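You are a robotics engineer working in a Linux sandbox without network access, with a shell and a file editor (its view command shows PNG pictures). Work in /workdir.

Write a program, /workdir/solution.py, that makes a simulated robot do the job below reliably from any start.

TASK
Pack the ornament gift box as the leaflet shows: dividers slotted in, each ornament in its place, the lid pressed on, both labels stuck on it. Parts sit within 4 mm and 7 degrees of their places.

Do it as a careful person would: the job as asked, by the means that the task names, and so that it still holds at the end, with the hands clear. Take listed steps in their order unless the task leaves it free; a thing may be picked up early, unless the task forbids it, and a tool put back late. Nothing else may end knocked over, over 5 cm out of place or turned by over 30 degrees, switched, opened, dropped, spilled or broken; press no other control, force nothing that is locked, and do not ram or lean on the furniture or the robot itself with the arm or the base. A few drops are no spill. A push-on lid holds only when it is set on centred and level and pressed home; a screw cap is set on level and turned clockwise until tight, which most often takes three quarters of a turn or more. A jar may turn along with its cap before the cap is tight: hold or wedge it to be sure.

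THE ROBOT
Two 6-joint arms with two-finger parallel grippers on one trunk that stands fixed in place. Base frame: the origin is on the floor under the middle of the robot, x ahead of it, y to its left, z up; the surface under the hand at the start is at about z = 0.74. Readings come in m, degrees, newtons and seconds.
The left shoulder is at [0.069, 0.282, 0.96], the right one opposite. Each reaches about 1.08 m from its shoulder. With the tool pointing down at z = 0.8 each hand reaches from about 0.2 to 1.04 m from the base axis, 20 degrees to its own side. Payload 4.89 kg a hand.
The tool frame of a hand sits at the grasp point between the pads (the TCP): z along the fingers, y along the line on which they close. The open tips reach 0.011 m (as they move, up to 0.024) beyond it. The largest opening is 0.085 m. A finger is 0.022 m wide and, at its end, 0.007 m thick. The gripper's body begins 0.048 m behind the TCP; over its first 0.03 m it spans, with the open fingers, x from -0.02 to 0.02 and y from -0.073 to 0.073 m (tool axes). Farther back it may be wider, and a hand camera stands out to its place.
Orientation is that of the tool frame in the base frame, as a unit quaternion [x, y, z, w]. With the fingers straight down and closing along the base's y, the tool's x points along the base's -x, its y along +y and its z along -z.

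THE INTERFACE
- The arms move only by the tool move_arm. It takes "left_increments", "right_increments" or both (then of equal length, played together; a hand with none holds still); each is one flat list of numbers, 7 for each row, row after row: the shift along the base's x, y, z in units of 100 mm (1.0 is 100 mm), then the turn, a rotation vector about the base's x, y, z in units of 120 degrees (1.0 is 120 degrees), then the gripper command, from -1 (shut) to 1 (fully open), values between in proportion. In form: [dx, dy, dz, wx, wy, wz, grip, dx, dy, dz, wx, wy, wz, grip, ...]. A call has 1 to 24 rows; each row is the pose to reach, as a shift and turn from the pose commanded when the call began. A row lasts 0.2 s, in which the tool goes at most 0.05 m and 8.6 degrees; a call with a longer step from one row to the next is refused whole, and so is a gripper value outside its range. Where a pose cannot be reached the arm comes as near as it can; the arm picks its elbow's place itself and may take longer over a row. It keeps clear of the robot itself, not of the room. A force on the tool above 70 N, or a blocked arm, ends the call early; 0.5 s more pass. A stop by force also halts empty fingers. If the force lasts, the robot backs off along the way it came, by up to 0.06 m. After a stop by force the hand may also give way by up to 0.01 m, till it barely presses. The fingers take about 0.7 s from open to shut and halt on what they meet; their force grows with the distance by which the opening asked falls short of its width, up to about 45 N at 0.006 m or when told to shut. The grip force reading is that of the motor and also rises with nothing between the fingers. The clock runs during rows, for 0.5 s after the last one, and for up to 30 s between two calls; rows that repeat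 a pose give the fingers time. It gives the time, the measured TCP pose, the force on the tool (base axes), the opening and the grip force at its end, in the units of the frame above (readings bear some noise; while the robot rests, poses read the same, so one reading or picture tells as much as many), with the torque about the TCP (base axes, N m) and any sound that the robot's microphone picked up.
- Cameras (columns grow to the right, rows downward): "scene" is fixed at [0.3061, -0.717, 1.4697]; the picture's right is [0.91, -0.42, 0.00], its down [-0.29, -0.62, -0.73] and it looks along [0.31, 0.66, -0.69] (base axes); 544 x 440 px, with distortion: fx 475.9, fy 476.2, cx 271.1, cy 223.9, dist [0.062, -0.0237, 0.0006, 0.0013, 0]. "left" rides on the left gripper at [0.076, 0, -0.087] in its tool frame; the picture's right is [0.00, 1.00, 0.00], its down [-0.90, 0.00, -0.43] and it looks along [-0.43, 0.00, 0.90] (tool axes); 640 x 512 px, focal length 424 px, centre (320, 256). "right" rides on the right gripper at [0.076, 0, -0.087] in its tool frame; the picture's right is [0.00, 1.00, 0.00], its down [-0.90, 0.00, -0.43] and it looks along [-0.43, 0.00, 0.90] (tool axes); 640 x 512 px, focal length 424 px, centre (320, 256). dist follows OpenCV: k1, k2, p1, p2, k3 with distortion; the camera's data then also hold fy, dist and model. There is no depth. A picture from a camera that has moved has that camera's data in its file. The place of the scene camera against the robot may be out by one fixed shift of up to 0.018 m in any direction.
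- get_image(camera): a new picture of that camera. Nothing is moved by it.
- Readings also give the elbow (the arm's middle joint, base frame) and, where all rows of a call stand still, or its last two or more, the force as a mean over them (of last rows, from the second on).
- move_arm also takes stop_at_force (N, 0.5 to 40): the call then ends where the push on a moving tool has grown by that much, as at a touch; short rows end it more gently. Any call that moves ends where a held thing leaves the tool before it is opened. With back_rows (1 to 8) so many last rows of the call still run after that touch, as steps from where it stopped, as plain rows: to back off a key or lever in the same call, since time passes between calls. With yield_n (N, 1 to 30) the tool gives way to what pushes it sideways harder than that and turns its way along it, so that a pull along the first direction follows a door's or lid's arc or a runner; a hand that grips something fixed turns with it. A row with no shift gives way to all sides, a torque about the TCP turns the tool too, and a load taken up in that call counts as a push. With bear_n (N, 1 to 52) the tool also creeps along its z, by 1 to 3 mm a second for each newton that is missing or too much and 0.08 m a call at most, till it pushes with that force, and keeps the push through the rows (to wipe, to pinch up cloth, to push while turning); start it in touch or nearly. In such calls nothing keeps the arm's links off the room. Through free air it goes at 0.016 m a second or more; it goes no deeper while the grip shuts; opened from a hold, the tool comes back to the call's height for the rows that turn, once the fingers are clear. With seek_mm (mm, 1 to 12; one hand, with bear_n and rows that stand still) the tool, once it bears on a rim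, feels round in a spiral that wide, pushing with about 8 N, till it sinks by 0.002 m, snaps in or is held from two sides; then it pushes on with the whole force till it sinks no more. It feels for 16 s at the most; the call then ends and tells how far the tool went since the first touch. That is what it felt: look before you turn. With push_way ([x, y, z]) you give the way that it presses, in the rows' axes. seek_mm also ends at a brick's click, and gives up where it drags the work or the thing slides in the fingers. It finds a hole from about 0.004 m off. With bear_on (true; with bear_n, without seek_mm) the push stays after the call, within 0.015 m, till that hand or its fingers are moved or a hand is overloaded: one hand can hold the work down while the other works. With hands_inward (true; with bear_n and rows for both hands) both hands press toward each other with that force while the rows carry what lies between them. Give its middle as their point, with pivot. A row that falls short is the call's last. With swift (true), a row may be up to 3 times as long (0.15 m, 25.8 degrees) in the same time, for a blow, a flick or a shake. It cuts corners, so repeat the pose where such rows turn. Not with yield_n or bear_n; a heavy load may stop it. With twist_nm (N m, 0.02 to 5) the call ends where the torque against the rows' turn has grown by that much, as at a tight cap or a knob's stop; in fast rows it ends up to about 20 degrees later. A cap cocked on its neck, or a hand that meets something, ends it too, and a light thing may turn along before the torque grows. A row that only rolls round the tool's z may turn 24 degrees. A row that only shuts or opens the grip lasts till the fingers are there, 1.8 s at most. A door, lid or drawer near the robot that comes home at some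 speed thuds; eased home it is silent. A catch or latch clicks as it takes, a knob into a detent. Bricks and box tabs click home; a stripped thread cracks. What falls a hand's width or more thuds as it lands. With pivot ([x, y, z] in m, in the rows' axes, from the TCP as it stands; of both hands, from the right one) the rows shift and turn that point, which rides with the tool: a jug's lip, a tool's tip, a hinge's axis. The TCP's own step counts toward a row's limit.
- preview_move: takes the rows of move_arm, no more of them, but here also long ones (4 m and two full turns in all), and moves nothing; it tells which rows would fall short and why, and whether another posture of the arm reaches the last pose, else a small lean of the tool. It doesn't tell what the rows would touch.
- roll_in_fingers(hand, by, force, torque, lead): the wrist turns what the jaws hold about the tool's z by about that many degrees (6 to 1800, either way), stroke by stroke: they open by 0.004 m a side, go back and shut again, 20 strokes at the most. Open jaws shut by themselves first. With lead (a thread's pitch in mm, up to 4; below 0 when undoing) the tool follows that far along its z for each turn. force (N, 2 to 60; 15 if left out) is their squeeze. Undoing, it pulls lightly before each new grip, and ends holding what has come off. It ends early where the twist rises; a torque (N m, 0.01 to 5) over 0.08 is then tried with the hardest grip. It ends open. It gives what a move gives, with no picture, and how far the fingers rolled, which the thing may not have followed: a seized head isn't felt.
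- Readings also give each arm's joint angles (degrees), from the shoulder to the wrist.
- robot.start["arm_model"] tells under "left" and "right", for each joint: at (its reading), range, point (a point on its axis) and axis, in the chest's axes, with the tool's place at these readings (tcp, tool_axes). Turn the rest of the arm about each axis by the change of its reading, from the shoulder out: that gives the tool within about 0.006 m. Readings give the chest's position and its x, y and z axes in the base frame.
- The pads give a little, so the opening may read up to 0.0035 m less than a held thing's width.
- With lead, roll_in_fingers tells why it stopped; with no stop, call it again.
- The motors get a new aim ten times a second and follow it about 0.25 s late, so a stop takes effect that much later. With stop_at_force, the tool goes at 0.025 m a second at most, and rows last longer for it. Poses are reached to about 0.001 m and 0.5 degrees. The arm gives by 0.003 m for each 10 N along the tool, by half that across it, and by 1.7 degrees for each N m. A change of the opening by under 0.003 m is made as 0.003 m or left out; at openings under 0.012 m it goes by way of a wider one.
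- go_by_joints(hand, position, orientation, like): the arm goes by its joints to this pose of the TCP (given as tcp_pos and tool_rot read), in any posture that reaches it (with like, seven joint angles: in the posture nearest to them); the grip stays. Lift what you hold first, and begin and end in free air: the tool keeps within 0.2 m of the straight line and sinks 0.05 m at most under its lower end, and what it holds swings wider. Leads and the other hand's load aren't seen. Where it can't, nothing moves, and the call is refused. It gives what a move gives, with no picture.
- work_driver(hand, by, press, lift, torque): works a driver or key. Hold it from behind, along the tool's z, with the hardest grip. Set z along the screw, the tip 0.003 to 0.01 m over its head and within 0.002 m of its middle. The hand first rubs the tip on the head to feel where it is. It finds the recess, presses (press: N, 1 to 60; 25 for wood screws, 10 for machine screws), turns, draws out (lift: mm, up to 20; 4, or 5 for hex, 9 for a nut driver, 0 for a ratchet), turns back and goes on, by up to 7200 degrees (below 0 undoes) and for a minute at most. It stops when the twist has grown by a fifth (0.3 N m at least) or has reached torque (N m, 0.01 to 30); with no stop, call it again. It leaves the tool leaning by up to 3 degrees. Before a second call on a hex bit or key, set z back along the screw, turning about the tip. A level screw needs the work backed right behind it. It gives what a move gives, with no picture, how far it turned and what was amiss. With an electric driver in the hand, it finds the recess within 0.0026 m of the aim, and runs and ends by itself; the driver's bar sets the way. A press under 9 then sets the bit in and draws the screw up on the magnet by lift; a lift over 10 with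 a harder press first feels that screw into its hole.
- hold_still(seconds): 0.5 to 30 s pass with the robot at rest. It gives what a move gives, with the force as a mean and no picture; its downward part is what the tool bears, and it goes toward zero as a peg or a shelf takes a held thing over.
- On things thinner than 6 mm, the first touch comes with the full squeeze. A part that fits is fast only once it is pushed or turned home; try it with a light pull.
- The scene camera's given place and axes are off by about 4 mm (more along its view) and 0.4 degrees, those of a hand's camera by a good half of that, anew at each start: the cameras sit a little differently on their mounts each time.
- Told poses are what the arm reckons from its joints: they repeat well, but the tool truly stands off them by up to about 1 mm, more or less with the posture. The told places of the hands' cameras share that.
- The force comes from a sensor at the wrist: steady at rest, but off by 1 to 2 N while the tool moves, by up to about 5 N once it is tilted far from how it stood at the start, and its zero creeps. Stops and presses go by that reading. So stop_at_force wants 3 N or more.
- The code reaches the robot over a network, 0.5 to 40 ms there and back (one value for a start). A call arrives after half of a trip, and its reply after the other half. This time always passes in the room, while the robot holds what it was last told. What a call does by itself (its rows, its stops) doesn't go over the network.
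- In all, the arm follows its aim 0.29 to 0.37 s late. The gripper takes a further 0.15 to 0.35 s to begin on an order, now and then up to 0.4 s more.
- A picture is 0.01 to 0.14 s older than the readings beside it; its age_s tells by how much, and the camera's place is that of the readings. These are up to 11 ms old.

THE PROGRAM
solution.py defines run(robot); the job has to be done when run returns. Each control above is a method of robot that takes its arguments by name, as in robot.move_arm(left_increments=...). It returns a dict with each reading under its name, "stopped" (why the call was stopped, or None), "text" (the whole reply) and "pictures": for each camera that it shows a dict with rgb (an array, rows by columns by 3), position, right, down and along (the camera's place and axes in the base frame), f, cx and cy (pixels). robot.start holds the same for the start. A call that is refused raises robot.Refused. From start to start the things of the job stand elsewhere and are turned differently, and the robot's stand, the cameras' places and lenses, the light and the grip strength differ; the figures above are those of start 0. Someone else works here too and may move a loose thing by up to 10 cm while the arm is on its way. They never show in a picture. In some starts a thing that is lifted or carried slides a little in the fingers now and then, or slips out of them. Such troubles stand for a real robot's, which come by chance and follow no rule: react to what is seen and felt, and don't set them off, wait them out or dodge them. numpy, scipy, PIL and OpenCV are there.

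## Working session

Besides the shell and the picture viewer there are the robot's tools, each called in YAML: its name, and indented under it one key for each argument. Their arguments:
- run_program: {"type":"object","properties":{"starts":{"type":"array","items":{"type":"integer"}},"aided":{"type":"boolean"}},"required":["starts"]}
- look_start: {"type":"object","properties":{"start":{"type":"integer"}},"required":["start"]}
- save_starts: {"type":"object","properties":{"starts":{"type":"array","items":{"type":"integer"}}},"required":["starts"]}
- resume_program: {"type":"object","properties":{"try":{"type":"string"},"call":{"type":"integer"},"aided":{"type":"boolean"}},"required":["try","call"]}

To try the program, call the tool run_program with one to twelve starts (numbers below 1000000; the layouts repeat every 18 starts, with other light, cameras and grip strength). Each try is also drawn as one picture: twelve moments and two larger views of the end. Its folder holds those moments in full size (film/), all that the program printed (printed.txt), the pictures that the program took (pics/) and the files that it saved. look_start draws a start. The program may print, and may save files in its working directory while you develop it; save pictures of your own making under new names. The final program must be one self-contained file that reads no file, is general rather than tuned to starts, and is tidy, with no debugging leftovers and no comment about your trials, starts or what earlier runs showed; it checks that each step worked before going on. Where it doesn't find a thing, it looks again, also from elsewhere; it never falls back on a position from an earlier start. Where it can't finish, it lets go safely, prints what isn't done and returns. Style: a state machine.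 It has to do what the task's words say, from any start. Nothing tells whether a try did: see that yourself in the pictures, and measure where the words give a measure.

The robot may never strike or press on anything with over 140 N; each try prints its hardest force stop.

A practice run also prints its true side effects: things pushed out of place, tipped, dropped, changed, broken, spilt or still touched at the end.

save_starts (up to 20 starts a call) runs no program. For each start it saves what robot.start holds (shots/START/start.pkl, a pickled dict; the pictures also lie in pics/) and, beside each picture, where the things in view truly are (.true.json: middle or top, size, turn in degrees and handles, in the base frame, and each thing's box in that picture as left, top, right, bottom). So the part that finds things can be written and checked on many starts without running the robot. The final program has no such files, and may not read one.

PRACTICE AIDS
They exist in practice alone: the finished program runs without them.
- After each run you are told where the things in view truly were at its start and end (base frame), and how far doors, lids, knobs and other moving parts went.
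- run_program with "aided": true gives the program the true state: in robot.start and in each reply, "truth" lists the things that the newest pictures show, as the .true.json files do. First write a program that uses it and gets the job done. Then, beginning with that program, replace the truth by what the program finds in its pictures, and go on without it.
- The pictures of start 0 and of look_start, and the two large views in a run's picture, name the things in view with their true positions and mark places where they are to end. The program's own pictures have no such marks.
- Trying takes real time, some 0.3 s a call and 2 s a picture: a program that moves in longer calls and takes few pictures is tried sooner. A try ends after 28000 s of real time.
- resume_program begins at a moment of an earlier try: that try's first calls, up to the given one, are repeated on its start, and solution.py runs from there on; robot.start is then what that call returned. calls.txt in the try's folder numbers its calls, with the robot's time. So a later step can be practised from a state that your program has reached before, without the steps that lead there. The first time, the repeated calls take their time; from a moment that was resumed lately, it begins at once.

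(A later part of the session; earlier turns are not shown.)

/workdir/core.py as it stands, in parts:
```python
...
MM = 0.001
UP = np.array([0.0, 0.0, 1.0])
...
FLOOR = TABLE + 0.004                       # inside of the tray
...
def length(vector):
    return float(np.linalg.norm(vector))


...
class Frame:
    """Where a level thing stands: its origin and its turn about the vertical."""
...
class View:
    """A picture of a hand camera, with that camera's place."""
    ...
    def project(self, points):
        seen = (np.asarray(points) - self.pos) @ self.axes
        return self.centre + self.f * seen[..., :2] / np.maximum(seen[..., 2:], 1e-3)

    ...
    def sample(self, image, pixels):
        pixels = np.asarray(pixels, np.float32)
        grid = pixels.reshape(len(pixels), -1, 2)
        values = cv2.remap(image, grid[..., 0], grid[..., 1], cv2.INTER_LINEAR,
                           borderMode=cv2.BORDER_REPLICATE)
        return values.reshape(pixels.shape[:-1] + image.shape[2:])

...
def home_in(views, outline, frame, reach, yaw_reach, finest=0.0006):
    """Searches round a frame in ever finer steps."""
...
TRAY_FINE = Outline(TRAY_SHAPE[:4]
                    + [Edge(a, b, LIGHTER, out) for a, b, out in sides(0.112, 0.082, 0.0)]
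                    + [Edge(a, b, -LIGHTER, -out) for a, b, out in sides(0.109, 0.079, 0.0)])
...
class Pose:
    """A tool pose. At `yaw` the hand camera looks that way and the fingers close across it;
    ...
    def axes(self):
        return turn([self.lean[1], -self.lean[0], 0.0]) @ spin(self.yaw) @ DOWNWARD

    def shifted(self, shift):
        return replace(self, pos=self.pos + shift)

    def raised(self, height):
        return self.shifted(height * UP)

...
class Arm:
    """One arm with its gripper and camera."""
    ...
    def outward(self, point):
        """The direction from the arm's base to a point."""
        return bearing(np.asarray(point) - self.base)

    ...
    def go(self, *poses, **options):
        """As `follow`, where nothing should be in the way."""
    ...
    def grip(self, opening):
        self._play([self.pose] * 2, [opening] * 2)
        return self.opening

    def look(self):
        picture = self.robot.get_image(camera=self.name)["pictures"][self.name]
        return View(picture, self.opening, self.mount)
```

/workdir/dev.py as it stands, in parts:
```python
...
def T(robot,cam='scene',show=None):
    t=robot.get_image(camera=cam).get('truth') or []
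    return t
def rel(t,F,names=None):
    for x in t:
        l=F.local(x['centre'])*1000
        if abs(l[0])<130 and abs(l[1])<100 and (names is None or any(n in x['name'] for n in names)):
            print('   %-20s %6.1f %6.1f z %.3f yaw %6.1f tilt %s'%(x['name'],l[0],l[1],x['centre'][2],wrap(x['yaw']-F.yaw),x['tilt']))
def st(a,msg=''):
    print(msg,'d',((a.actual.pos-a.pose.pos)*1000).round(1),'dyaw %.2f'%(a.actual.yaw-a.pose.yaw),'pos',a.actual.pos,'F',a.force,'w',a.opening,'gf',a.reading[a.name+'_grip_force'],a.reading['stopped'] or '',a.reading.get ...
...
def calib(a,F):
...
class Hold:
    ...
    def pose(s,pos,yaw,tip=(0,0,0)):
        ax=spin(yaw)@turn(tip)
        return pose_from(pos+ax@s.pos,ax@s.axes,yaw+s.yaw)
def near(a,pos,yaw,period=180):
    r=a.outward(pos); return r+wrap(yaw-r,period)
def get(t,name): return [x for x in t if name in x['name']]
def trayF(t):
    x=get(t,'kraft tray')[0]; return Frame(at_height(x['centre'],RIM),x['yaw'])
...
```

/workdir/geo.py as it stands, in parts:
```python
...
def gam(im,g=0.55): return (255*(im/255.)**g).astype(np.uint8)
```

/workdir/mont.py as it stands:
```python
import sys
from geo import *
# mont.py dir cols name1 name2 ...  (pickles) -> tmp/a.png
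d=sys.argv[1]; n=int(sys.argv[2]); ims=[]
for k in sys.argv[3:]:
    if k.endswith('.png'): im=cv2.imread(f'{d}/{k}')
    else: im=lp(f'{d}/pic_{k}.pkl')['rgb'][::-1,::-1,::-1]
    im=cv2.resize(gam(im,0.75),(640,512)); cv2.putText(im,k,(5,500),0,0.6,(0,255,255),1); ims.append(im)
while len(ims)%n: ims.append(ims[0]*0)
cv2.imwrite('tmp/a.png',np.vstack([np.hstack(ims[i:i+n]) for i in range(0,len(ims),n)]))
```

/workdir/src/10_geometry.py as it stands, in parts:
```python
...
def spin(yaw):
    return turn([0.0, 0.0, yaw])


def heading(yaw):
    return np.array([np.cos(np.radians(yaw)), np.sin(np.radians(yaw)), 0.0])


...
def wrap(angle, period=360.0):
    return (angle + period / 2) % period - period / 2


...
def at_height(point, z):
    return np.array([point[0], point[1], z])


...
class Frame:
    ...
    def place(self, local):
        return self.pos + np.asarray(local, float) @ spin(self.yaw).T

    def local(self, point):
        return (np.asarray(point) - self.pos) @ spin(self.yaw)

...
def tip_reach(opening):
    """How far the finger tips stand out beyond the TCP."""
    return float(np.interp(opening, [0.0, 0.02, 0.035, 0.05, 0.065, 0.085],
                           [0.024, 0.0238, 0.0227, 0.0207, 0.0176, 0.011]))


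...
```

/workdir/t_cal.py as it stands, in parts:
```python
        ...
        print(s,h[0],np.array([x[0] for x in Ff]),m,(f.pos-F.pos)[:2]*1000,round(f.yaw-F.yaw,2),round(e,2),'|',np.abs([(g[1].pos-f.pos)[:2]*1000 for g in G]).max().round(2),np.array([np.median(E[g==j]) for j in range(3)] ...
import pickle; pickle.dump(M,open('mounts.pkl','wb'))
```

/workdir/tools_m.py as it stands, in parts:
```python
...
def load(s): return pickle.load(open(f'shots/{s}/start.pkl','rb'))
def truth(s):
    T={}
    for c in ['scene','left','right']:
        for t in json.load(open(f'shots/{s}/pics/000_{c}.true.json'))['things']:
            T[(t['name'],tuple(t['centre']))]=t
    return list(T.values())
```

run_program:
  starts: [0]

```text
start 0: the program ran to its end; ended at 101 s after 55 calls; force stops 0; side effects: none; picture: runs/012_start0/film.png
truly, at the start (base frame, m): large kraft tray middle [0.674, -0.017, 0.762], turned -93.0 degrees; long divider middle [0.795, -0.017, 0.764], turned -89.0 degrees; short divider middle [0.829, -0.016, 0.764], turned -89.0 degrees; short divider middle [0.863, -0.015, 0.764], turned -89.0 degrees; red bauble middle [0.613, 0.172, 0.764], turned 70.0 degrees; red bauble middle [0.479, 0.311, 0.76], turned 46.0 degrees; gold bauble middle [0.717, 0.26, 0.764], turned -2.0 degrees; gold bauble middle [0.827, 0.187, 0.764], turned -169.0 degrees; red yarn ball middle [0.83, 0.093, 0.756], turned 101.0 degrees; red yarn ball middle [0.407, 0.286, 0.756], turned -175.0 degrees; gilded pine cone middle [0.731, 0.325, 0.759], turned -180.0 degrees; gilded pine cone middle [0.732, 0.205, 0.759], turned 0.0 degrees; berry sprig middle [0.717, 0.413, 0.757], turned 57.0 degrees; cinnamon bundle middle [0.845, 0.329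, 0.756], turned -90.0 degrees; berry sprig middle [0.509, 0.053, 0.754], turned 179.0 degrees; cinnamon bundle middle [1.006, 0.342, 0.752], turned -86.0 degrees
truly, at the end (base frame, m): large kraft tray middle [0.674, -0.017, 0.762], turned -93.0 degrees; long divider middle [0.795, -0.017, 0.764], turned -89.0 degrees; short divider middle [0.829, -0.016, 0.764], turned -89.0 degrees; short divider middle [0.863, -0.015, 0.764], turned -89.0 degrees; red bauble middle [0.613, 0.172, 0.764], turned 70.0 degrees; red bauble middle [0.479, 0.311, 0.76], turned 46.0 degrees; gold bauble middle [0.717, 0.26, 0.764], turned -2.0 degrees; gold bauble middle [0.827, 0.187, 0.764], turned -169.0 degrees; red yarn ball middle [0.83, 0.093, 0.756], turned 101.0 degrees; red yarn ball middle [0.407, 0.286, 0.756], turned -175.0 degrees; gilded pine cone middle [0.731, 0.325, 0.759], turned -180.0 degrees; gilded pine cone middle [0.732, 0.205, 0.759], turned 0.0 degrees; berry sprig middle [0.717, 0.413, 0.757], turned 57.0 degrees; cinnamon bundle middle [0.845, 0.329, 0.756], turned -90.0 degrees; berry sprig middle [0.509, 0.053, 0.754], turned 179.0 degrees; cinnamon bundle middle [1.006, 0.342, 0.752], turned -86.0 degrees
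top [ 0.5501 -0.4995  0.7641] [ 0.  -0.5  1. ]
edge -0.6514
0 2 2.5 0.0 [-0.3 -1.9  0.2]
0 4 4.1 0.2 [-0.4 -1.9 -0.6]
0 6 5.8 0.1 [-0.2 -1.9 -0.5]
0 8 8.0 5.3 [-0.2 -1.7 -0.5]
0 11 11.4 6.5 [-0.5 -1.9 -0.4]
0 15 14.7 6.6 [ 0.  -1.6 -0.7]
0 20 19.9 6.8 [-0.4 -1.9 -0.3]
0 25 25.4 6.5 [-0.4 -2.1 -0.9]
0 30 29.3 6.8 [ 0.3 -1.9 -0.4]
0 36 36.3 7.6 [ 0.2 -1.4 -0.7]
0 44 43.4 17.6 [ 0.1 -0.7 -0.7]
edge -0.6565
90 2 2.4 -0.3 [ 0.1 -2.2 -0.5]
90 4 4.3 0.0 [-0.1 -2.  -0.3]
90 6 5.9 0.0 [-0.2 -2.  -0.6]
90 8 7.9 -0.2 [ 0.  -2.1 -0.7]
90 11 10.9 -0.1 [-0.4 -2.1 -0.5]
90 15 15.1 -0.2 [ 0.8 -2.9 -0.7]
90 20 19.9 0.0 [-0.1 -2.5 -0.3]
90 25 25.4 -0.1 [ 0.1 -2.2 -0.1]
90 30 29.9 -0.2 [ 0.3 -1.6 -0.2]
90 36 35.9 -0.3 [-0.3 -2.1 -0.4]
90 44 43.4 2.5 [-0.5 -1.9 -0.7]
```

```bash
cd /workdir; ls runs; ls runs/00[1-6]*/ | head -80; cat geo.py | head -40
```

```text
002_start1
003_start0
004_start0
005_start0
006_start0
007_start0
007_start1
007_start2
007_start3
007_start4
007_start5
007_start6
007_start7
007_start8
008_start0
009_start0
010_start0
011_start0
012_start0
runs/002_start1/:
pics

runs/003_start0/:
calls.txt
film
film.png
pic_leaf0.pkl
pic_leaf1.pkl
pic_leaf2.pkl
pic_leaf3.pkl
pic_leaf4.pkl
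pic_top0.pkl
pic_top1.pkl
pic_top2.pkl
pic_top3.pkl
pics
printed.txt
solution.py

runs/004_start0/:
calls.txt
film
film.png
pic_leaf0.pkl
pic_leaf1.pkl
pic_leaf2.pkl
pic_leaf3.pkl
pic_leaf4.pkl
pic_leaf5.pkl
pic_leaf6.pkl
pic_leaf7.pkl
pics
printed.txt
solution.py

runs/005_start0/:
calls.txt
film
film.png
pic_g0.pkl
pic_g1.pkl
pic_g2.pkl
pic_g3.pkl
pic_g4.pkl
pic_g5.pkl
pics
printed.txt
solution.py

runs/006_start0/:
calls.txt
film
film.png
pic_bow.pkl
pic_div.pkl
pic_guide.pkl
pic_guide2.pkl
pic_lab.pkl
pic_lab2.pkl
pics
printed.txt
solution.py
import numpy as np, cv2, pickle
def ray(P,u,v):
    d=P['along']+P['right']*(u-P['cx'])/P['f']+P['down']*(v-P['cy'])/P['f']
    return d/np.linalg.norm(d)
def tri(obs):
    A=np.zeros((3,3));b=np.zeros(3)
    for P,u,v in obs:
        d=ray(P,u,v);M=np.eye(3)-np.outer(d,d);A+=M;b+=M@P['position']
    return np.linalg.solve(A,b)
def proj(P,X):
    X=np.asarray(X)-P['position']
    z=X@P['along']
    return np.stack([P['cx']+P['f']*(X@P['right'])/z,P['cy']+P['f']*(X@P['down'])/z],-1)
def onz(P,u,v,z):
    d=ray(P,u,v);return P['position']+d*(z-P['position'][2])/d[2]
def rect(P,o,ex,ey,w,h,res):
    U,V=np.meshgrid(np.arange(w)*res,np.arange(h)*res)
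    X=o+U[...,None]*ex+V[...,None]*ey
    m=proj(P,X).astype(np.float32)
    return cv2.remap(P['rgb'],m[...,0],m[...,1],cv2.INTER_CUBIC)
def lp(f): return pickle.load(open(f,'rb'))['P']
def grid(o,sc,x0,y0,step=10,sy=-1):
    # o: image, sc px/mm, (x0,y0): mm at the top-left
    o=np.ascontiguousarray(o); h,w=o.shape[:2]; ov=o.copy()
    for x in range(-500,500,step):
        u=int(round((x-x0)*sc))
        if 0<=u<w: cv2.line(ov,(u,0),(u,h),(255,160,0),1); cv2.putText(o,str(x),(u-10,12),0,0.35,(0,255,255),1); cv2.putText(ov,str(x),(u-10,12),0,0.35,(0,255,255),1)
    for y in range(-500,500,step):
        v=int(round((y-y0)*sc*sy))
        if 0<=v<h: cv2.line(ov,(0,v),(w,v),(255,160,0),1); cv2.putText(o,str(y),(0,v),0,0.35,(0,255,255),1); cv2.putText(ov,str(y),(0,v),0,0.35,(0,255,255),1)
    return cv2.addWeighted(o,0.6,ov,0.4,0)
def gam(im,g=0.55): return (255*(im/255.)**g).astype(np.uint8)
```

```bash
cd /workdir && python3 mont.py runs/004_start0 2 leaf0 leaf1 leaf2 leaf3 leaf4 leaf5
```

```text
(no output)
```

View /workdir/tmp/a.png

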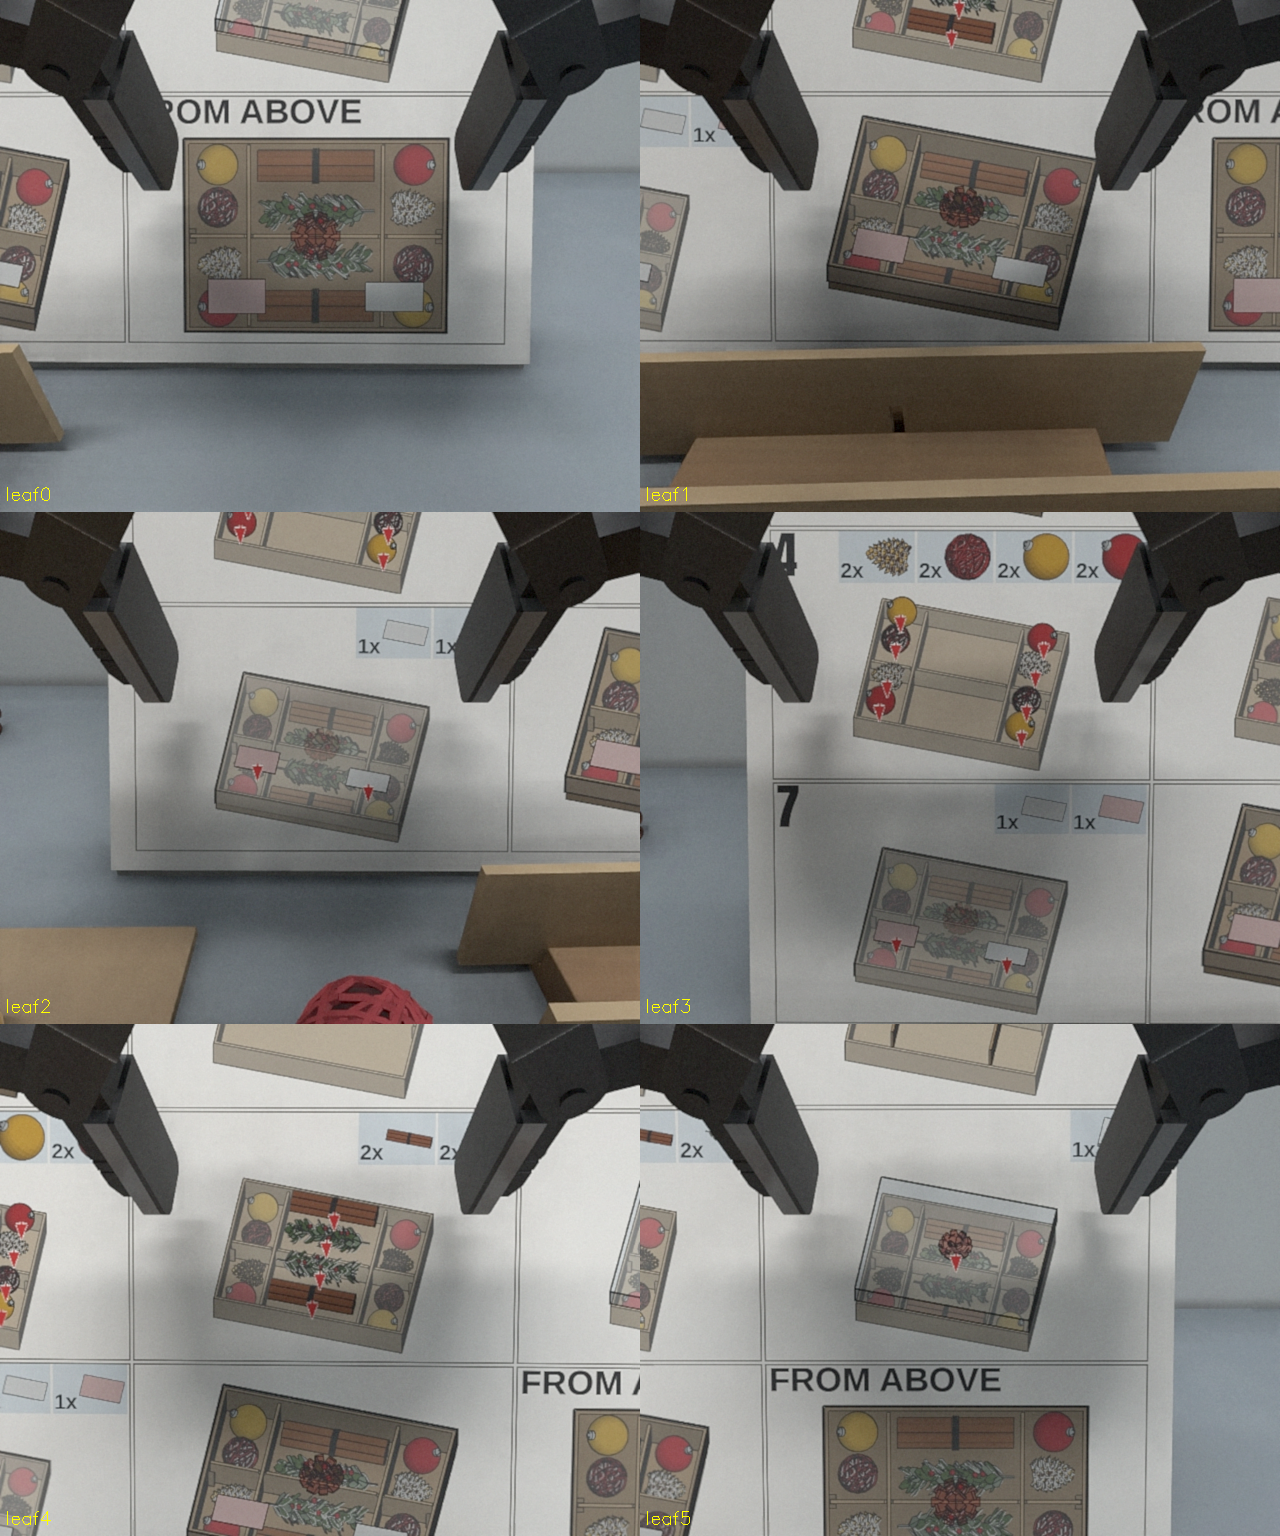

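View /workdir/start0/pics/000_scene.png

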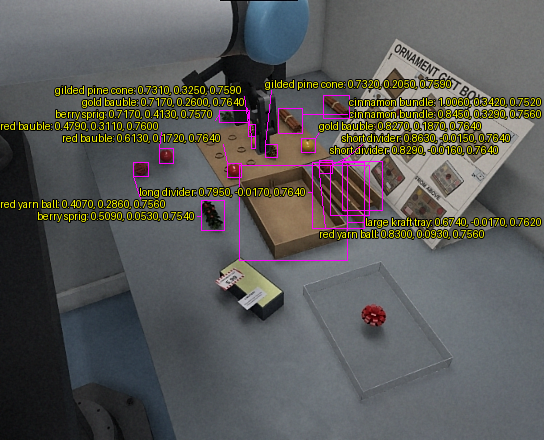

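View /workdir/runs/011_start0/film.png

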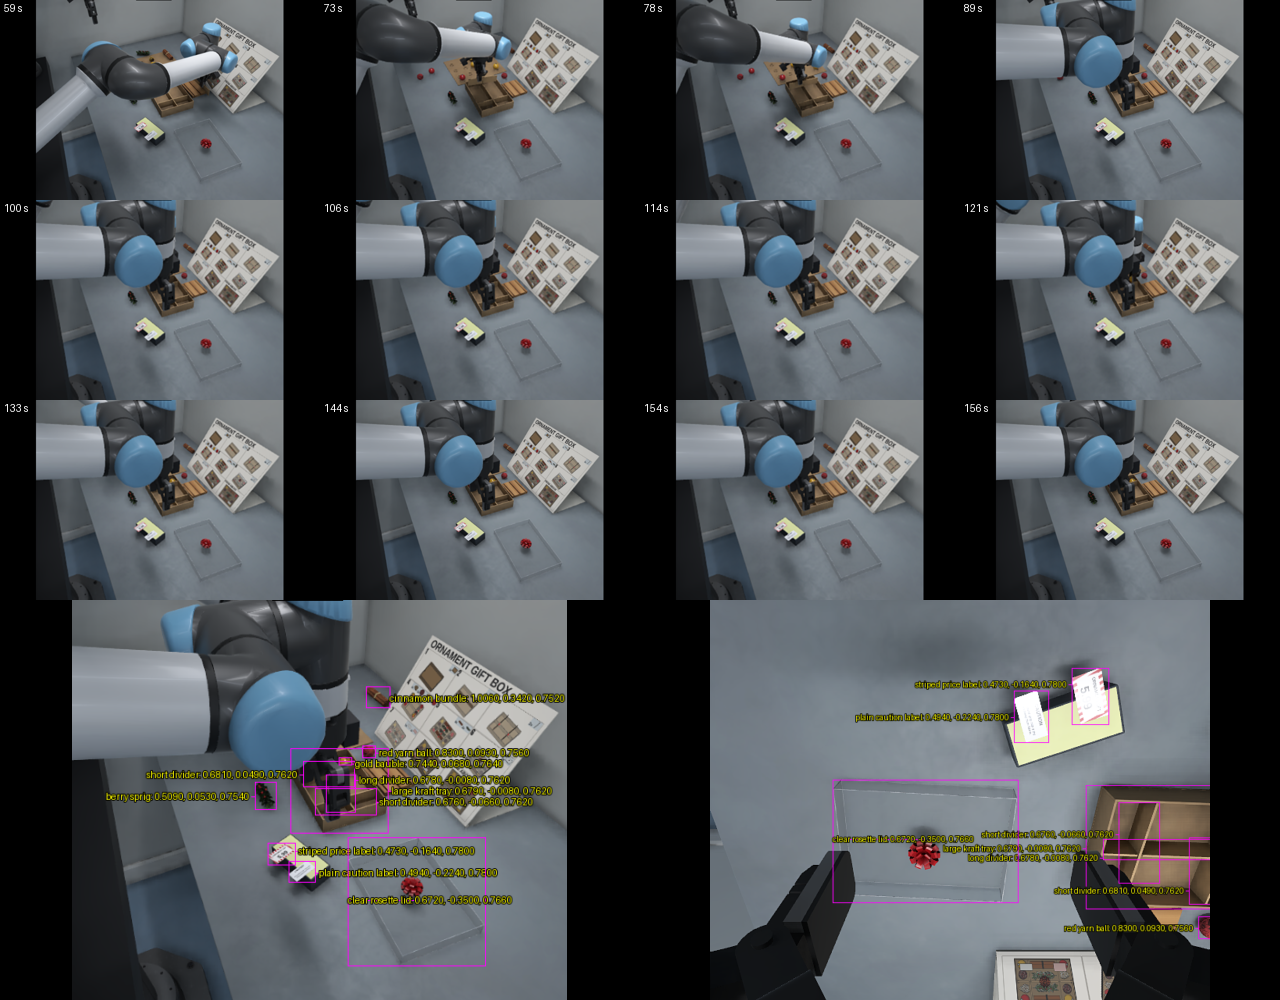

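```bash
cd /workdir && cat >> dev.py <<'EOF'
def watch(robot,F,names,times=(0.5,2,5,10,20)):
    for s in times:
        robot.hold_still(seconds=s); print(' +',s); rel(T(robot,'left'),F,names)
def ball2(L,F,x,local,dyaw,w,drop,cz=0,squeeze=0.003,lean=0,below=0.003,slow=False):
    c=np.array(x['centre'],float); c[2]+=cz
    goal=at_height(F.place([*local,0]),FLOOR+w/2); gy=near(L,goal,F.yaw+dyaw)
    yaw=near(L,c,gy)
    p=Pose(c,yaw,heading(yaw)*lean); p=p.shifted(-p.axes[:,2]*(tip_reach(w)-below))
    L.go(L.pose.at_height(0.9),p.at_height(0.9),p.shifted(-0.04*p.axes[:,2]),opening=w+0.02); L.go(p,step=0.02)
    L.grip(w-squeeze); st(L,'grip '+x['name'])
    L.go(p.raised(0.03),step=0.01); L.go(p.at_height(0.87))
    q=Pose(goal+UP*(tip_reach(w)-below+drop),gy)
    L.go(q.at_height(0.87),q.raised(0.02)); L.go(q,step=0.005,rest=2)
    if slow:
        for o in np.arange(w-squeeze+0.003,w+0.005,0.003): L.grip(o)
    else: L.grip(w+0.004)
    st(L,'open')
EOF
cat > solution.py <<'EOF'
import sys; sys.path.insert(0,'/workdir')
from dev import *
def run(robot):
    L,R=Arm(robot,'left'),Arm(robot,'right')
    t=T(robot); F=trayF(t); print(F)
    t0=pickle.load(open('/workdir/tmp/t0.pkl','rb'))
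    ball2(L,F,get(t0,'yarn')[1],(0,0.04),90,0.034,0.0,squeeze=0.005)
    watch(robot,F,['yarn'])
    for d in (0.018,0.018,0.008):
        L.go(L.pose.raised(0.03))
        x=[x for x in get(T(robot,'left'),'yarn') if abs(F.local(x['centre'])[0])<0.06][0]
        ball2(L,F,x,(0,0.04),90,0.034,d,squeeze=0.005)
        watch(robot,F,['yarn'])
    ball2(L,F,get(t0,'gold')[0],(0,-0.04),90,0.035,0.0,cz=-0.0025,lean=45)
    watch(robot,F,['gold'],(0.5,2,5,10,20,30))
EOF
```

```text
(no output)
```

resume_program:
  try: "010_start0"
  call: 57
  aided: true

```text
start 0: the program ran to its end; ended at 394 s after 99 calls; force stops 0; side effects: none; picture: runs/013_start0/film.png
truly, at the start (base frame, m): large kraft tray middle [0.674, -0.017, 0.762], turned -93.0 degrees; long divider middle [0.795, -0.017, 0.764], turned -89.0 degrees; short divider middle [0.829, -0.016, 0.764], turned -89.0 degrees; short divider middle [0.863, -0.015, 0.764], turned -89.0 degrees; red bauble middle [0.613, 0.172, 0.764], turned 70.0 degrees; red bauble middle [0.479, 0.311, 0.76], turned 46.0 degrees; gold bauble middle [0.717, 0.26, 0.764], turned -2.0 degrees; gold bauble middle [0.827, 0.187, 0.764], turned -169.0 degrees; red yarn ball middle [0.83, 0.093, 0.756], turned 101.0 degrees; red yarn ball middle [0.407, 0.286, 0.756], turned -175.0 degrees; gilded pine cone middle [0.731, 0.325, 0.759], turned -180.0 degrees; gilded pine cone middle [0.732, 0.205, 0.759], turned 0.0 degrees; berry sprig middle [0.717, 0.413, 0.757], turned 57.0 degrees; cinnamon bundle middle [0.845, 0.329, 0.756], turned -90.0 degrees; berry sprig middle [0.509, 0.053, 0.754], turned 179.0 degrees; cinnamon bundle middle [1.006, 0.342, 0.752], turned -86.0 degrees
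truly, at the end (base frame, m): large kraft tray middle [0.678, -0.013, 0.762], turned -93.0 degrees; long divider middle [0.678, -0.014, 0.762], turned -93.0 degrees; short divider middle [0.675, -0.071, 0.762], turned 177.0 degrees; short divider middle [0.681, 0.044, 0.762], turned 178.0 degrees; gold bauble middle [0.64, -0.012, 0.763], turned -2.0 degrees; red yarn ball middle [0.83, 0.093, 0.756], turned 101.0 degrees; red yarn ball middle [0.726, -0.015, 0.76], turned -140.0 degrees; berry sprig middle [0.509, 0.053, 0.754], turned 179.0 degrees; cinnamon bundle middle [1.006, 0.342, 0.752], turned -86.0 degrees; striped price label middle [0.473, -0.164, 0.78], turned 19.0 degrees; plain caution label middle [0.494, -0.224, 0.78], turned 19.0 degrees; clear rosette lid middle [0.672, -0.35, 0.766], turned -94.0 degrees; divider block middle [0.827, -0.016, 0.747], turned -89.0 degrees; label dispenser middle [0.507, -0.186, 0.76], turned -71.0 degrees; stock card middle [0.724, 0.265, 0.744], turned -90.0 degrees; gift box leaflet middle [0.992, -0.034, 0.873], turned -90.0 degrees
yarn ball          -0.1   41.0 z 0.760 yaw  -83.0 tilt 16
grip red yarn ball d [-0.1 -0.1  0. ] dyaw 0.25 pos [ 0.7189 -0.0161  0.7798] F [-0.2 -0.5  1.2] w 0.0296 gf 2.6  
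open d [-0.1  0.2  0.1] dyaw 0.25 pos [ 0.7178 -0.0159  0.7989] F [ 0.2 -0.6  0.2] w 0.038 gf 0.0  
 + 0.5
   red yarn ball          -0.3   44.0 z 0.760 yaw  -86.0 tilt 16
 + 2
   red yarn ball          -0.3   44.0 z 0.760 yaw  -86.0 tilt 16
 + 5
   red yarn ball          -0.3   44.0 z 0.760 yaw  -86.0 tilt 16
 + 10
   red yarn ball          -0.3   44.0 z 0.760 yaw  -86.0 tilt 16
 + 20
   red yarn ball          -0.3   44.0 z 0.760 yaw  -86.0 tilt 16
grip red yarn ball d [0. 0. 0.] dyaw 0.00 pos [ 0.7218 -0.0156  0.7792] F [-0.2 -0.6  0.8] w 0.0299 gf 1.7 stopped in row 2 (left hand): the held thing left the tool; the commanded pose is now the measured one 
open d [-0.1 -0.3  0.4] dyaw 0.25 pos [ 0.7178 -0.0164  0.7992] F [ 0.  -0.5  0.3] w 0.0383 gf 0.0  
 + 0.5
   red yarn ball          10.5   48.6 z 0.760 yaw  -65.0 tilt 43
 + 2
   red yarn ball          10.5   48.6 z 0.760 yaw  -65.0 tilt 43
 + 5
   red yarn ball          10.5   48.6 z 0.760 yaw  -65.0 tilt 43
 + 10
   red yarn ball          10.5   48.6 z 0.760 yaw  -65.0 tilt 43
 + 20
   red yarn ball          10.5   48.6 z 0.760 yaw  -65.0 tilt 43
grip red yarn ball d [ 0.1 -0.1  0.6] dyaw 0.25 pos [ 0.7261 -0.0271  0.7804] F [ 0.1 -1.1  1.7] w 0.0293 gf 2.7  
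open d [-0.   0.2  0.6] dyaw 0.25 pos [ 0.7179 -0.0159  0.7894] F [ 0.3 -0.8  0.6] w 0.038 gf 0.1  
 + 0.5
   red yarn ball          -1.5   48.0 z 0.760 yaw  -47.0 tilt 72
 + 2
   red yarn ball          -1.5   48.0 z 0.760 yaw  -47.0 tilt 72
 + 5
   red yarn ball          -1.5   48.0 z 0.760 yaw  -47.0 tilt 72
 + 10
   red yarn ball          -1.5   48.0 z 0.760 yaw  -47.0 tilt 72
 + 20
   red yarn ball          -1.5   48.0 z 0.760 yaw  -47.0 tilt 72
grip gold bauble d [-0.3 -0.3  0.2] dyaw -0.10 pos [0.7028 0.2604 0.7756] F [-3.2 -1.8 -0.2] w 0.0348 gf 17.7  
open d [-0.1 -0.3 -0.3] dyaw 0.02 pos [ 0.638  -0.0122  0.7809] F [ 0.3 -0.1  0. ] w 0.0389 gf 0.0  
 + 0.5
   gold bauble            -0.0  -38.1 z 0.763 yaw   91.0 tilt 45
 + 2
   gold bauble            -0.0  -38.1 z 0.763 yaw   91.0 tilt 45
 + 5
   gold bauble            -0.0  -38.1 z 0.763 yaw   91.0 tilt 45
 + 10
   gold bauble            -0.0  -38.1 z 0.763 yaw   91.0 tilt 45
 + 20
   gold bauble            -0.0  -38.1 z 0.763 yaw   91.0 tilt 45
 + 30
   gold bauble            -0.0  -38.1 z 0.763 yaw   91.0 tilt 45
```

```bash
cd /workdir && cat runs/013*/printed.txt | head -30
```

```text
Frame(pos=array([ 0.678, -0.014,  0.784]), yaw=-93.0)
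grip red yarn ball d [ 0.  -0.2  0.6] dyaw 0.25 pos [0.407  0.2858 0.7764] F [ 0.  -0.4  1.9] w 0.0284 gf 3.6  
open d [-0.2 -0.4  0.1] dyaw 0.25 pos [ 0.7177 -0.0165  0.7809] F [ 0.2 -0.2  0.6] w 0.0377 gf 0.0  
 + 0.5
   red yarn ball          -0.1   41.0 z 0.760 yaw  -83.0 tilt 16
 + 2
   red yarn ball          -0.1   41.0 z 0.760 yaw  -83.0 tilt 16
 + 5
   red yarn ball          -0.1   41.0 z 0.760 yaw  -83.0 tilt 16
 + 10
   red yarn ball          -0.1   41.0 z 0.760 yaw  -83.0 tilt 16
 + 20
   red yarn ball          -0.1   41.0 z 0.760 yaw  -83.0 tilt 16
grip red yarn ball d [-0.1 -0.1  0. ] dyaw 0.25 pos [ 0.7189 -0.0161  0.7798] F [-0.2 -0.5  1.2] w 0.0296 gf 2.6  
open d [-0.1  0.2  0.1] dyaw 0.25 pos [ 0.7178 -0.0159  0.7989] F [ 0.2 -0.6  0.2] w 0.038 gf 0.0  
 + 0.5
   red yarn ball          -0.3   44.0 z 0.760 yaw  -86.0 tilt 16
 + 2
   red yarn ball          -0.3   44.0 z 0.760 yaw  -86.0 tilt 16
 + 5
   red yarn ball          -0.3   44.0 z 0.760 yaw  -86.0 tilt 16
 + 10
   red yarn ball          -0.3   44.0 z 0.760 yaw  -86.0 tilt 16
 + 20
   red yarn ball          -0.3   44.0 z 0.760 yaw  -86.0 tilt 16
grip red yarn ball d [0. 0. 0.] dyaw 0.00 pos [ 0.7218 -0.0156  0.7792] F [-0.2 -0.6  0.8] w 0.0299 gf 1.7 stopped in row 2 (left hand): the held thing left the tool; the commanded pose is now the measured one 
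open d [-0.1 -0.3  0.4] dyaw 0.25 pos [ 0.7178 -0.0164  0.7992] F [ 0.  -0.5  0.3] w 0.0383 gf 0.0  
 + 0.5
   red yarn ball          10.5   48.6 z 0.760 yaw  -65.0 tilt 43
 + 2
```

```bash
cd /workdir && cat > t_orn.py <<'EOF'
import sys,pickle,glob
from core import *
from geo import gam,grid
M=pickle.load(open('mounts.pkl','rb'))
name=sys.argv[1]; half=float(sys.argv[2]); ims=[]
for s in range(9):
    for f in sorted(glob.glob(f'runs/007_start{s}/pic_O*.pkl')):
        d=pickle.load(open(f,'rb')); k=int(f.split('_O')[1][:-4])
        from tools_m import truth
        x=truth(s)[k]
        if name not in x['name']: continue
        xs=[y for y in d['truth'] if y['name']==x['name']]
        if xs: x=min(xs,key=lambda y:length(np.subtract(y['centre'],x['centre'])))
        v=View(d['P'],0.085,M.get((s,'left'),np.zeros(6)))
        F=Frame(np.array(x['centre']),x['yaw'])
        n=300; g=np.linspace(-half,half,n); U,V=np.meshgrid(g,-g)
        im=v.sample(v.rgb,v.project(F.place(np.stack([U,V,0*U],-1))))
        im=gam(im.clip(0,255).astype(np.uint8)[...,::-1],0.7).copy()
        cv2.drawMarker(im,(n//2,n//2),(0,255,255),0,10)
        c=F.local(v.pos)
        cv2.putText(im,f"s{s} y{x['yaw']:.0f} t{x['tilt']} z{x['centre'][2]} c{c[0]*100:.0f},{c[1]*100:.0f},{c[2]*100:.0f}",(2,12),0,0.42,(0,255,255),1); ims.append(im)
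ims=ims[:int(sys.argv[3]) if len(sys.argv)>3 else 15]
while len(ims)%5: ims.append(ims[0]*0)
cv2.imwrite('tmp/a.png',np.vstack([np.hstack(ims[i:i+5]) for i in range(0,len(ims),5)]))
EOF
python3 t_orn.py cone 0.03 15
```

```text
(no output)
```

View /workdir/tmp/a.png

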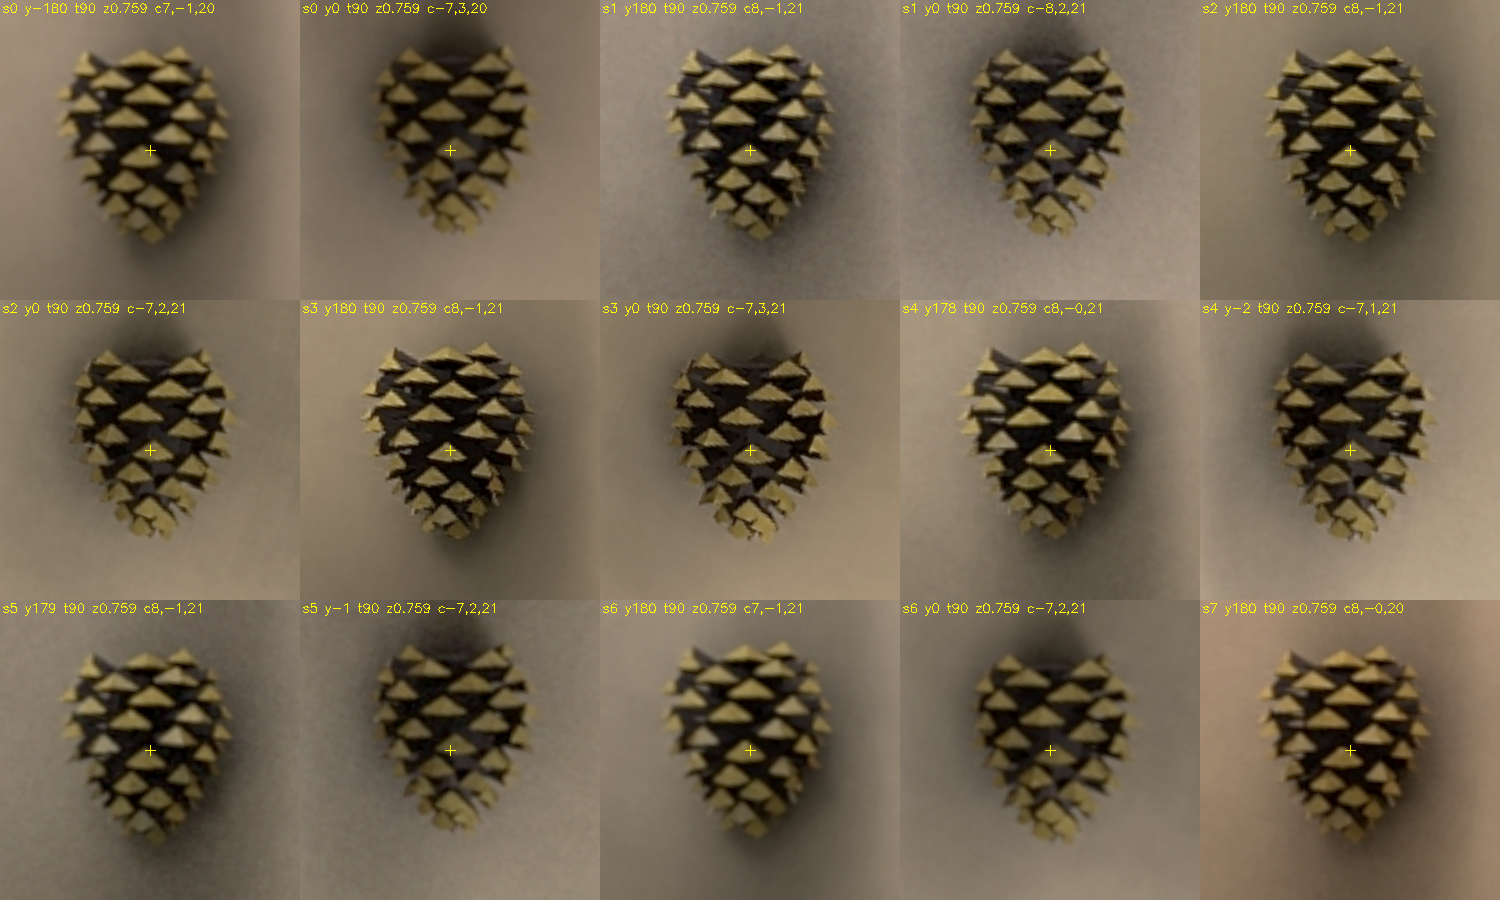

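```bash
cd /workdir && cat >> dev.py <<'EOF'
def carry(L,c,yaw,goal,gyaw,w,squeeze,tool_yaw,lean,below,drop=0,release=0.001,along=0.0,pick_lean=None):
    """c,yaw: object; tool_yaw relative to the object; lean: in object frame"""
    ty=near(L,goal,gyaw+tool_yaw)-gyaw
    def mk(pos,y,lean):
        r=L.outward(pos); p=Pose(pos+heading(y)*along,r+wrap(y+ty-r),spin(y)@np.array(lean,float)); return p.shifted(-p.axes[:,2]*(tip_reach(w)-below))
    p=mk(c,yaw,lean if pick_lean is None else pick_lean); q=mk(goal,gyaw,lean).raised(drop)
    if abs(p.yaw-L.outward(c))>150: print('yaw!',p.yaw)
    b=lambda p,d: p.shifted(-d*p.axes[:,2])
    L.go(L.pose.at_height(0.9),b(p,.04).at_height(0.9),b(p,.04),opening=w+0.015); L.go(p,step=0.02)
    L.grip(w-squeeze); st(L,'grip')
    L.go(p.raised(0.03),step=0.01); L.go(p.at_height(0.87))
    L.go(b(q,.035).at_height(0.87),b(q,.035)); L.go(q,step=0.005,rest=2); st(L,'down')
    L.grip(w+release); st(L,'open')
    L.go(b(q,.035),step=0.005); L.go(L.pose.at_height(0.88))
def look_tray(L,F):
    s,F2=home_in([L.look()],TRAY_FINE,F,0.008,3); return F2
def show(robot,L,F,names=None):
    t=T(robot,'left'); rel(t,F,names or ['yarn','cone','bauble','kraft','sprig','cinn']); return t
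EOF
cat > solution.py <<'EOF'
import sys; sys.path.insert(0,'/workdir')
from dev import *
def run(robot):
    L,R=Arm(robot,'left'),Arm(robot,'right')
    t=T(robot); F=trayF(t); print(F)
    t0=pickle.load(open('/workdir/tmp/t0.pkl','rb'))
    F=calib(L,F)
    P=lambda x,y,h: at_height(F.place([x*MM,y*MM,0]),FLOOR+h*MM)
    x=get(t0,'cone')[1]
    carry(L,np.array(x['centre']),x['yaw']-90,P(83.7,26.3,15),F.yaw,0.031,0.004,0,(0,-19,0),0.001,along=-0.004)
    show(robot,L,F)
    x=get(t0,'cone')[0]
    carry(L,np.array(x['centre']),x['yaw']-90,P(-83.7,-24.8,15),F.yaw+180,0.031,0.004,0,(0,0,0),0.001,drop=0.017,along=-0.004)
    show(robot,L,F)
    x=get(t0,'yarn')[1]
    carry(L,np.array(x['centre']),F.yaw,P(-84,26.5,16),F.yaw,0.033,0.005,0,(0,-19,0),0.001)
    show(robot,L,F)
    for x,(a,b) in ((get(t0,'red bauble')[0],(84,60.7)),(get(t0,'red bauble')[1],(-84,-60.7)),(get(t0,'gold')[0],(-84,60.7))):
        y=F.yaw+(0 if a>0 else 180)
        carry(L,np.array(x['centre'])-[0,0,0.0025],y,P(a,b,17.5),y,0.035,0.003,0,(0,0,0),0.002,drop=0.0255,release=0.002)
        show(robot,L,F)
EOF
```

```text
(no output)
```

resume_program:
  try: "010_start0"
  call: 57
  aided: true

```text
start 0: the program crashed; ended at 135 s after 23 calls; force stops 0; side effects: none; picture: runs/014_start0/film.png
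truly, at the start (base frame, m): large kraft tray middle [0.674, -0.017, 0.762], turned -93.0 degrees; long divider middle [0.795, -0.017, 0.764], turned -89.0 degrees; short divider middle [0.829, -0.016, 0.764], turned -89.0 degrees; short divider middle [0.863, -0.015, 0.764], turned -89.0 degrees; red bauble middle [0.613, 0.172, 0.764], turned 70.0 degrees; red bauble middle [0.479, 0.311, 0.76], turned 46.0 degrees; gold bauble middle [0.717, 0.26, 0.764], turned -2.0 degrees; gold bauble middle [0.827, 0.187, 0.764], turned -169.0 degrees; red yarn ball middle [0.83, 0.093, 0.756], turned 101.0 degrees; red yarn ball middle [0.407, 0.286, 0.756], turned -175.0 degrees; gilded pine cone middle [0.731, 0.325, 0.759], turned -180.0 degrees; gilded pine cone middle [0.732, 0.205, 0.759], turned 0.0 degrees; berry sprig middle [0.717, 0.413, 0.757], turned 57.0 degrees; cinnamon bundle middle [0.845, 0.329, 0.756], turned -90.0 degrees; berry sprig middle [0.509, 0.053, 0.754], turned 179.0 degrees; cinnamon bundle middle [1.006, 0.342, 0.752], turned -86.0 degrees
truly, at the end (base frame, m): large kraft tray middle [0.677, -0.014, 0.762], turned -94.0 degrees; long divider middle [0.676, -0.015, 0.762], turned -94.0 degrees; short divider middle [0.673, -0.072, 0.762], turned 176.0 degrees; short divider middle [0.68, 0.043, 0.762], turned 177.0 degrees; red yarn ball middle [0.83, 0.093, 0.756], turned 101.0 degrees; red yarn ball middle [0.407, 0.286, 0.756], turned -175.0 degrees; gilded pine cone middle [0.699, -0.099, 0.759], turned -3.0 degrees; berry sprig middle [0.509, 0.053, 0.754], turned 179.0 degrees; cinnamon bundle middle [1.006, 0.342, 0.752], turned -86.0 degrees; striped price label middle [0.473, -0.164, 0.78], turned 19.0 degrees; plain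 caution label middle [0.494, -0.224, 0.78], turned 19.0 degrees; clear rosette lid middle [0.672, -0.35, 0.766], turned -94.0 degrees; divider block middle [0.827, -0.016, 0.747], turned -89.0 degrees; label dispenser middle [0.507, -0.186, 0.76], turned -71.0 degrees; gift box leaflet middle [0.992, -0.034, 0.873], turned -90.0 degrees; stock card middle [0.724, 0.265, 0.744], turned -90.0 degrees
Frame(pos=array([ 0.678, -0.014,  0.784]), yaw=-93.0)
cal d [-0.  -0.6 -0.3] dyaw 0.07 pos [0.6907 0.0126 0.9737] F [ 0.2 -0.2  0.4] w 0.0853 gf 0.0  
cal d [ 0.2 -0.5 -0.4] dyaw 0.07 pos [0.6909 0.0127 0.8436] F [-0.2 -0.4  0. ] w 0.0853 gf 0.0  
cal d [-0.1  0.1 -0.4] dyaw 0.00 pos [ 0.6567 -0.0351  0.8436] F [ 0.1 -0.2  0. ] w 0.0853 gf 0.0  
cal d [-0.6  0.1  0.1] dyaw 0.00 pos [ 0.6562 -0.0351  0.9741] F [ 0.2 -0.5  0.1] w 0.0853 gf 0.1  
mount [ 1.9438 -0.2369  2.3648  0.036  -0.0148 -0.0225] Frame(pos=array([ 0.6787, -0.0143,  0.784 ]), yaw=np.float64(-93.10210597108201)) 0.22272892095895686 [np.float64(0.99), np.float64(0.99), np.float64(0.9), np.float64(1.0)]
grip d [-0.6  0.  -0.1] dyaw 0.08 pos [0.7386 0.209  0.7797] F [ 1.   0.7 -0.6] w 0.0316 gf 24.6  
down d [-0.   0.   0.2] dyaw 0.06 pos [ 0.7078 -0.0957  0.78  ] F [ 0.9  0.2 -0.1] w 0.0316 gf 24.9  
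open d [-0.   0.   0.1] dyaw 0.06 pos [ 0.7078 -0.0957  0.7799] F [ 0.7  0.3 -0.3] w 0.0325 gf 0.0  
   large kraft tray       -0.2   -1.7 z 0.762 yaw   -0.9 tilt 0
   gilded pine cone       83.5   24.8 z 0.759 yaw   90.1 tilt 90
Traceback (most recent call last):
  File "solution.py", line 13, in run
    carry(L,np.array(x['centre']),x['yaw']-90,P(-83.7,-24.8,15),F.yaw+180,0.031,0.004,0,(0,0,0),0.001,drop=0.017,along=-0.004)
    ~~~~~^^^^^^^^^^^^^^^^^^^^^^^^^^^^^^^^^^^^^^^^^^^^^^^^^^^^^^^^^^^^^^^^^^^^^^^^^^^^^^^^^^^^^^^^^^^^^^^^^^^^^^^^^^^^^^^^^^^^^
  File "/workdir/dev.py", line 92, in carry
    L.go(L.pose.at_height(0.9),b(p,.04).at_height(0.9),b(p,.04),opening=w+0.015); L.go(p,step=0.02)
    ~~~~^^^^^^^^^^^^^^^^^^^^^^^^^^^^^^^^^^^^^^^^^^^^^^^^^^^^^^^^^^^^^^^^^^^^^^^^
  File "/workdir/core.py", line 443, in go
    raise Trouble(f"the {self.name} arm fell short")
core.Trouble: the left arm fell short
```

```bash
cd /workdir && cat runs/014*/printed.txt | head -30
```

```text
Frame(pos=array([ 0.678, -0.014,  0.784]), yaw=-93.0)
cal d [-0.  -0.6 -0.3] dyaw 0.07 pos [0.6907 0.0126 0.9737] F [ 0.2 -0.2  0.4] w 0.0853 gf 0.0  
cal d [ 0.2 -0.5 -0.4] dyaw 0.07 pos [0.6909 0.0127 0.8436] F [-0.2 -0.4  0. ] w 0.0853 gf 0.0  
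cal d [-0.1  0.1 -0.4] dyaw 0.00 pos [ 0.6567 -0.0351  0.8436] F [ 0.1 -0.2  0. ] w 0.0853 gf 0.0  
cal d [-0.6  0.1  0.1] dyaw 0.00 pos [ 0.6562 -0.0351  0.9741] F [ 0.2 -0.5  0.1] w 0.0853 gf 0.1  
mount [ 1.9438 -0.2369  2.3648  0.036  -0.0148 -0.0225] Frame(pos=array([ 0.6787, -0.0143,  0.784 ]), yaw=np.float64(-93.10210597108201)) 0.22272892095895686 [np.float64(0.99), np.float64(0.99), np.float64(0.9), np.float64(1.0)]
grip d [-0.6  0.  -0.1] dyaw 0.08 pos [0.7386 0.209  0.7797] F [ 1.   0.7 -0.6] w 0.0316 gf 24.6  
down d [-0.   0.   0.2] dyaw 0.06 pos [ 0.7078 -0.0957  0.78  ] F [ 0.9  0.2 -0.1] w 0.0316 gf 24.9  
open d [-0.   0.   0.1] dyaw 0.06 pos [ 0.7078 -0.0957  0.7799] F [ 0.7  0.3 -0.3] w 0.0325 gf 0.0  
   large kraft tray       -0.2   -1.7 z 0.762 yaw   -0.9 tilt 0
   gilded pine cone       83.5   24.8 z 0.759 yaw   90.1 tilt 90
Traceback (most recent call last):
  File "solution.py", line 13, in run
    carry(L,np.array(x['centre']),x['yaw']-90,P(-83.7,-24.8,15),F.yaw+180,0.031,0.004,0,(0,0,0),0.001,drop=0.017,along=-0.004)
    ~~~~~^^^^^^^^^^^^^^^^^^^^^^^^^^^^^^^^^^^^^^^^^^^^^^^^^^^^^^^^^^^^^^^^^^^^^^^^^^^^^^^^^^^^^^^^^^^^^^^^^^^^^^^^^^^^^^^^^^^^^
  File "/workdir/dev.py", line 92, in carry
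    L.go(L.pose.at_height(0.9),b(p,.04).at_height(0.9),b(p,.04),opening=w+0.015); L.go(p,step=0.02)
    ~~~~^^^^^^^^^^^^^^^^^^^^^^^^^^^^^^^^^^^^^^^^^^^^^^^^^^^^^^^^^^^^^^^^^^^^^^^^
  File "/workdir/core.py", line 443, in go
    raise Trouble(f"the {self.name} arm fell short")
core.Trouble: the left arm fell short
```

```bash
cd /workdir && python3 - <<'EOF'
s=open('dev.py').read()
s=s.replace("""    ty=near(L,goal,gyaw+tool_yaw)-gyaw
    def mk(""","""    ty=min((tool_yaw,tool_yaw+180),key=lambda t:max(abs(wrap(gyaw+t-L.outward(goal))),abs(wrap(yaw+t-L.outward(c)))))
    def mk(""")
open('dev.py','w').write(s)
EOF
```

```text
(no output)
```

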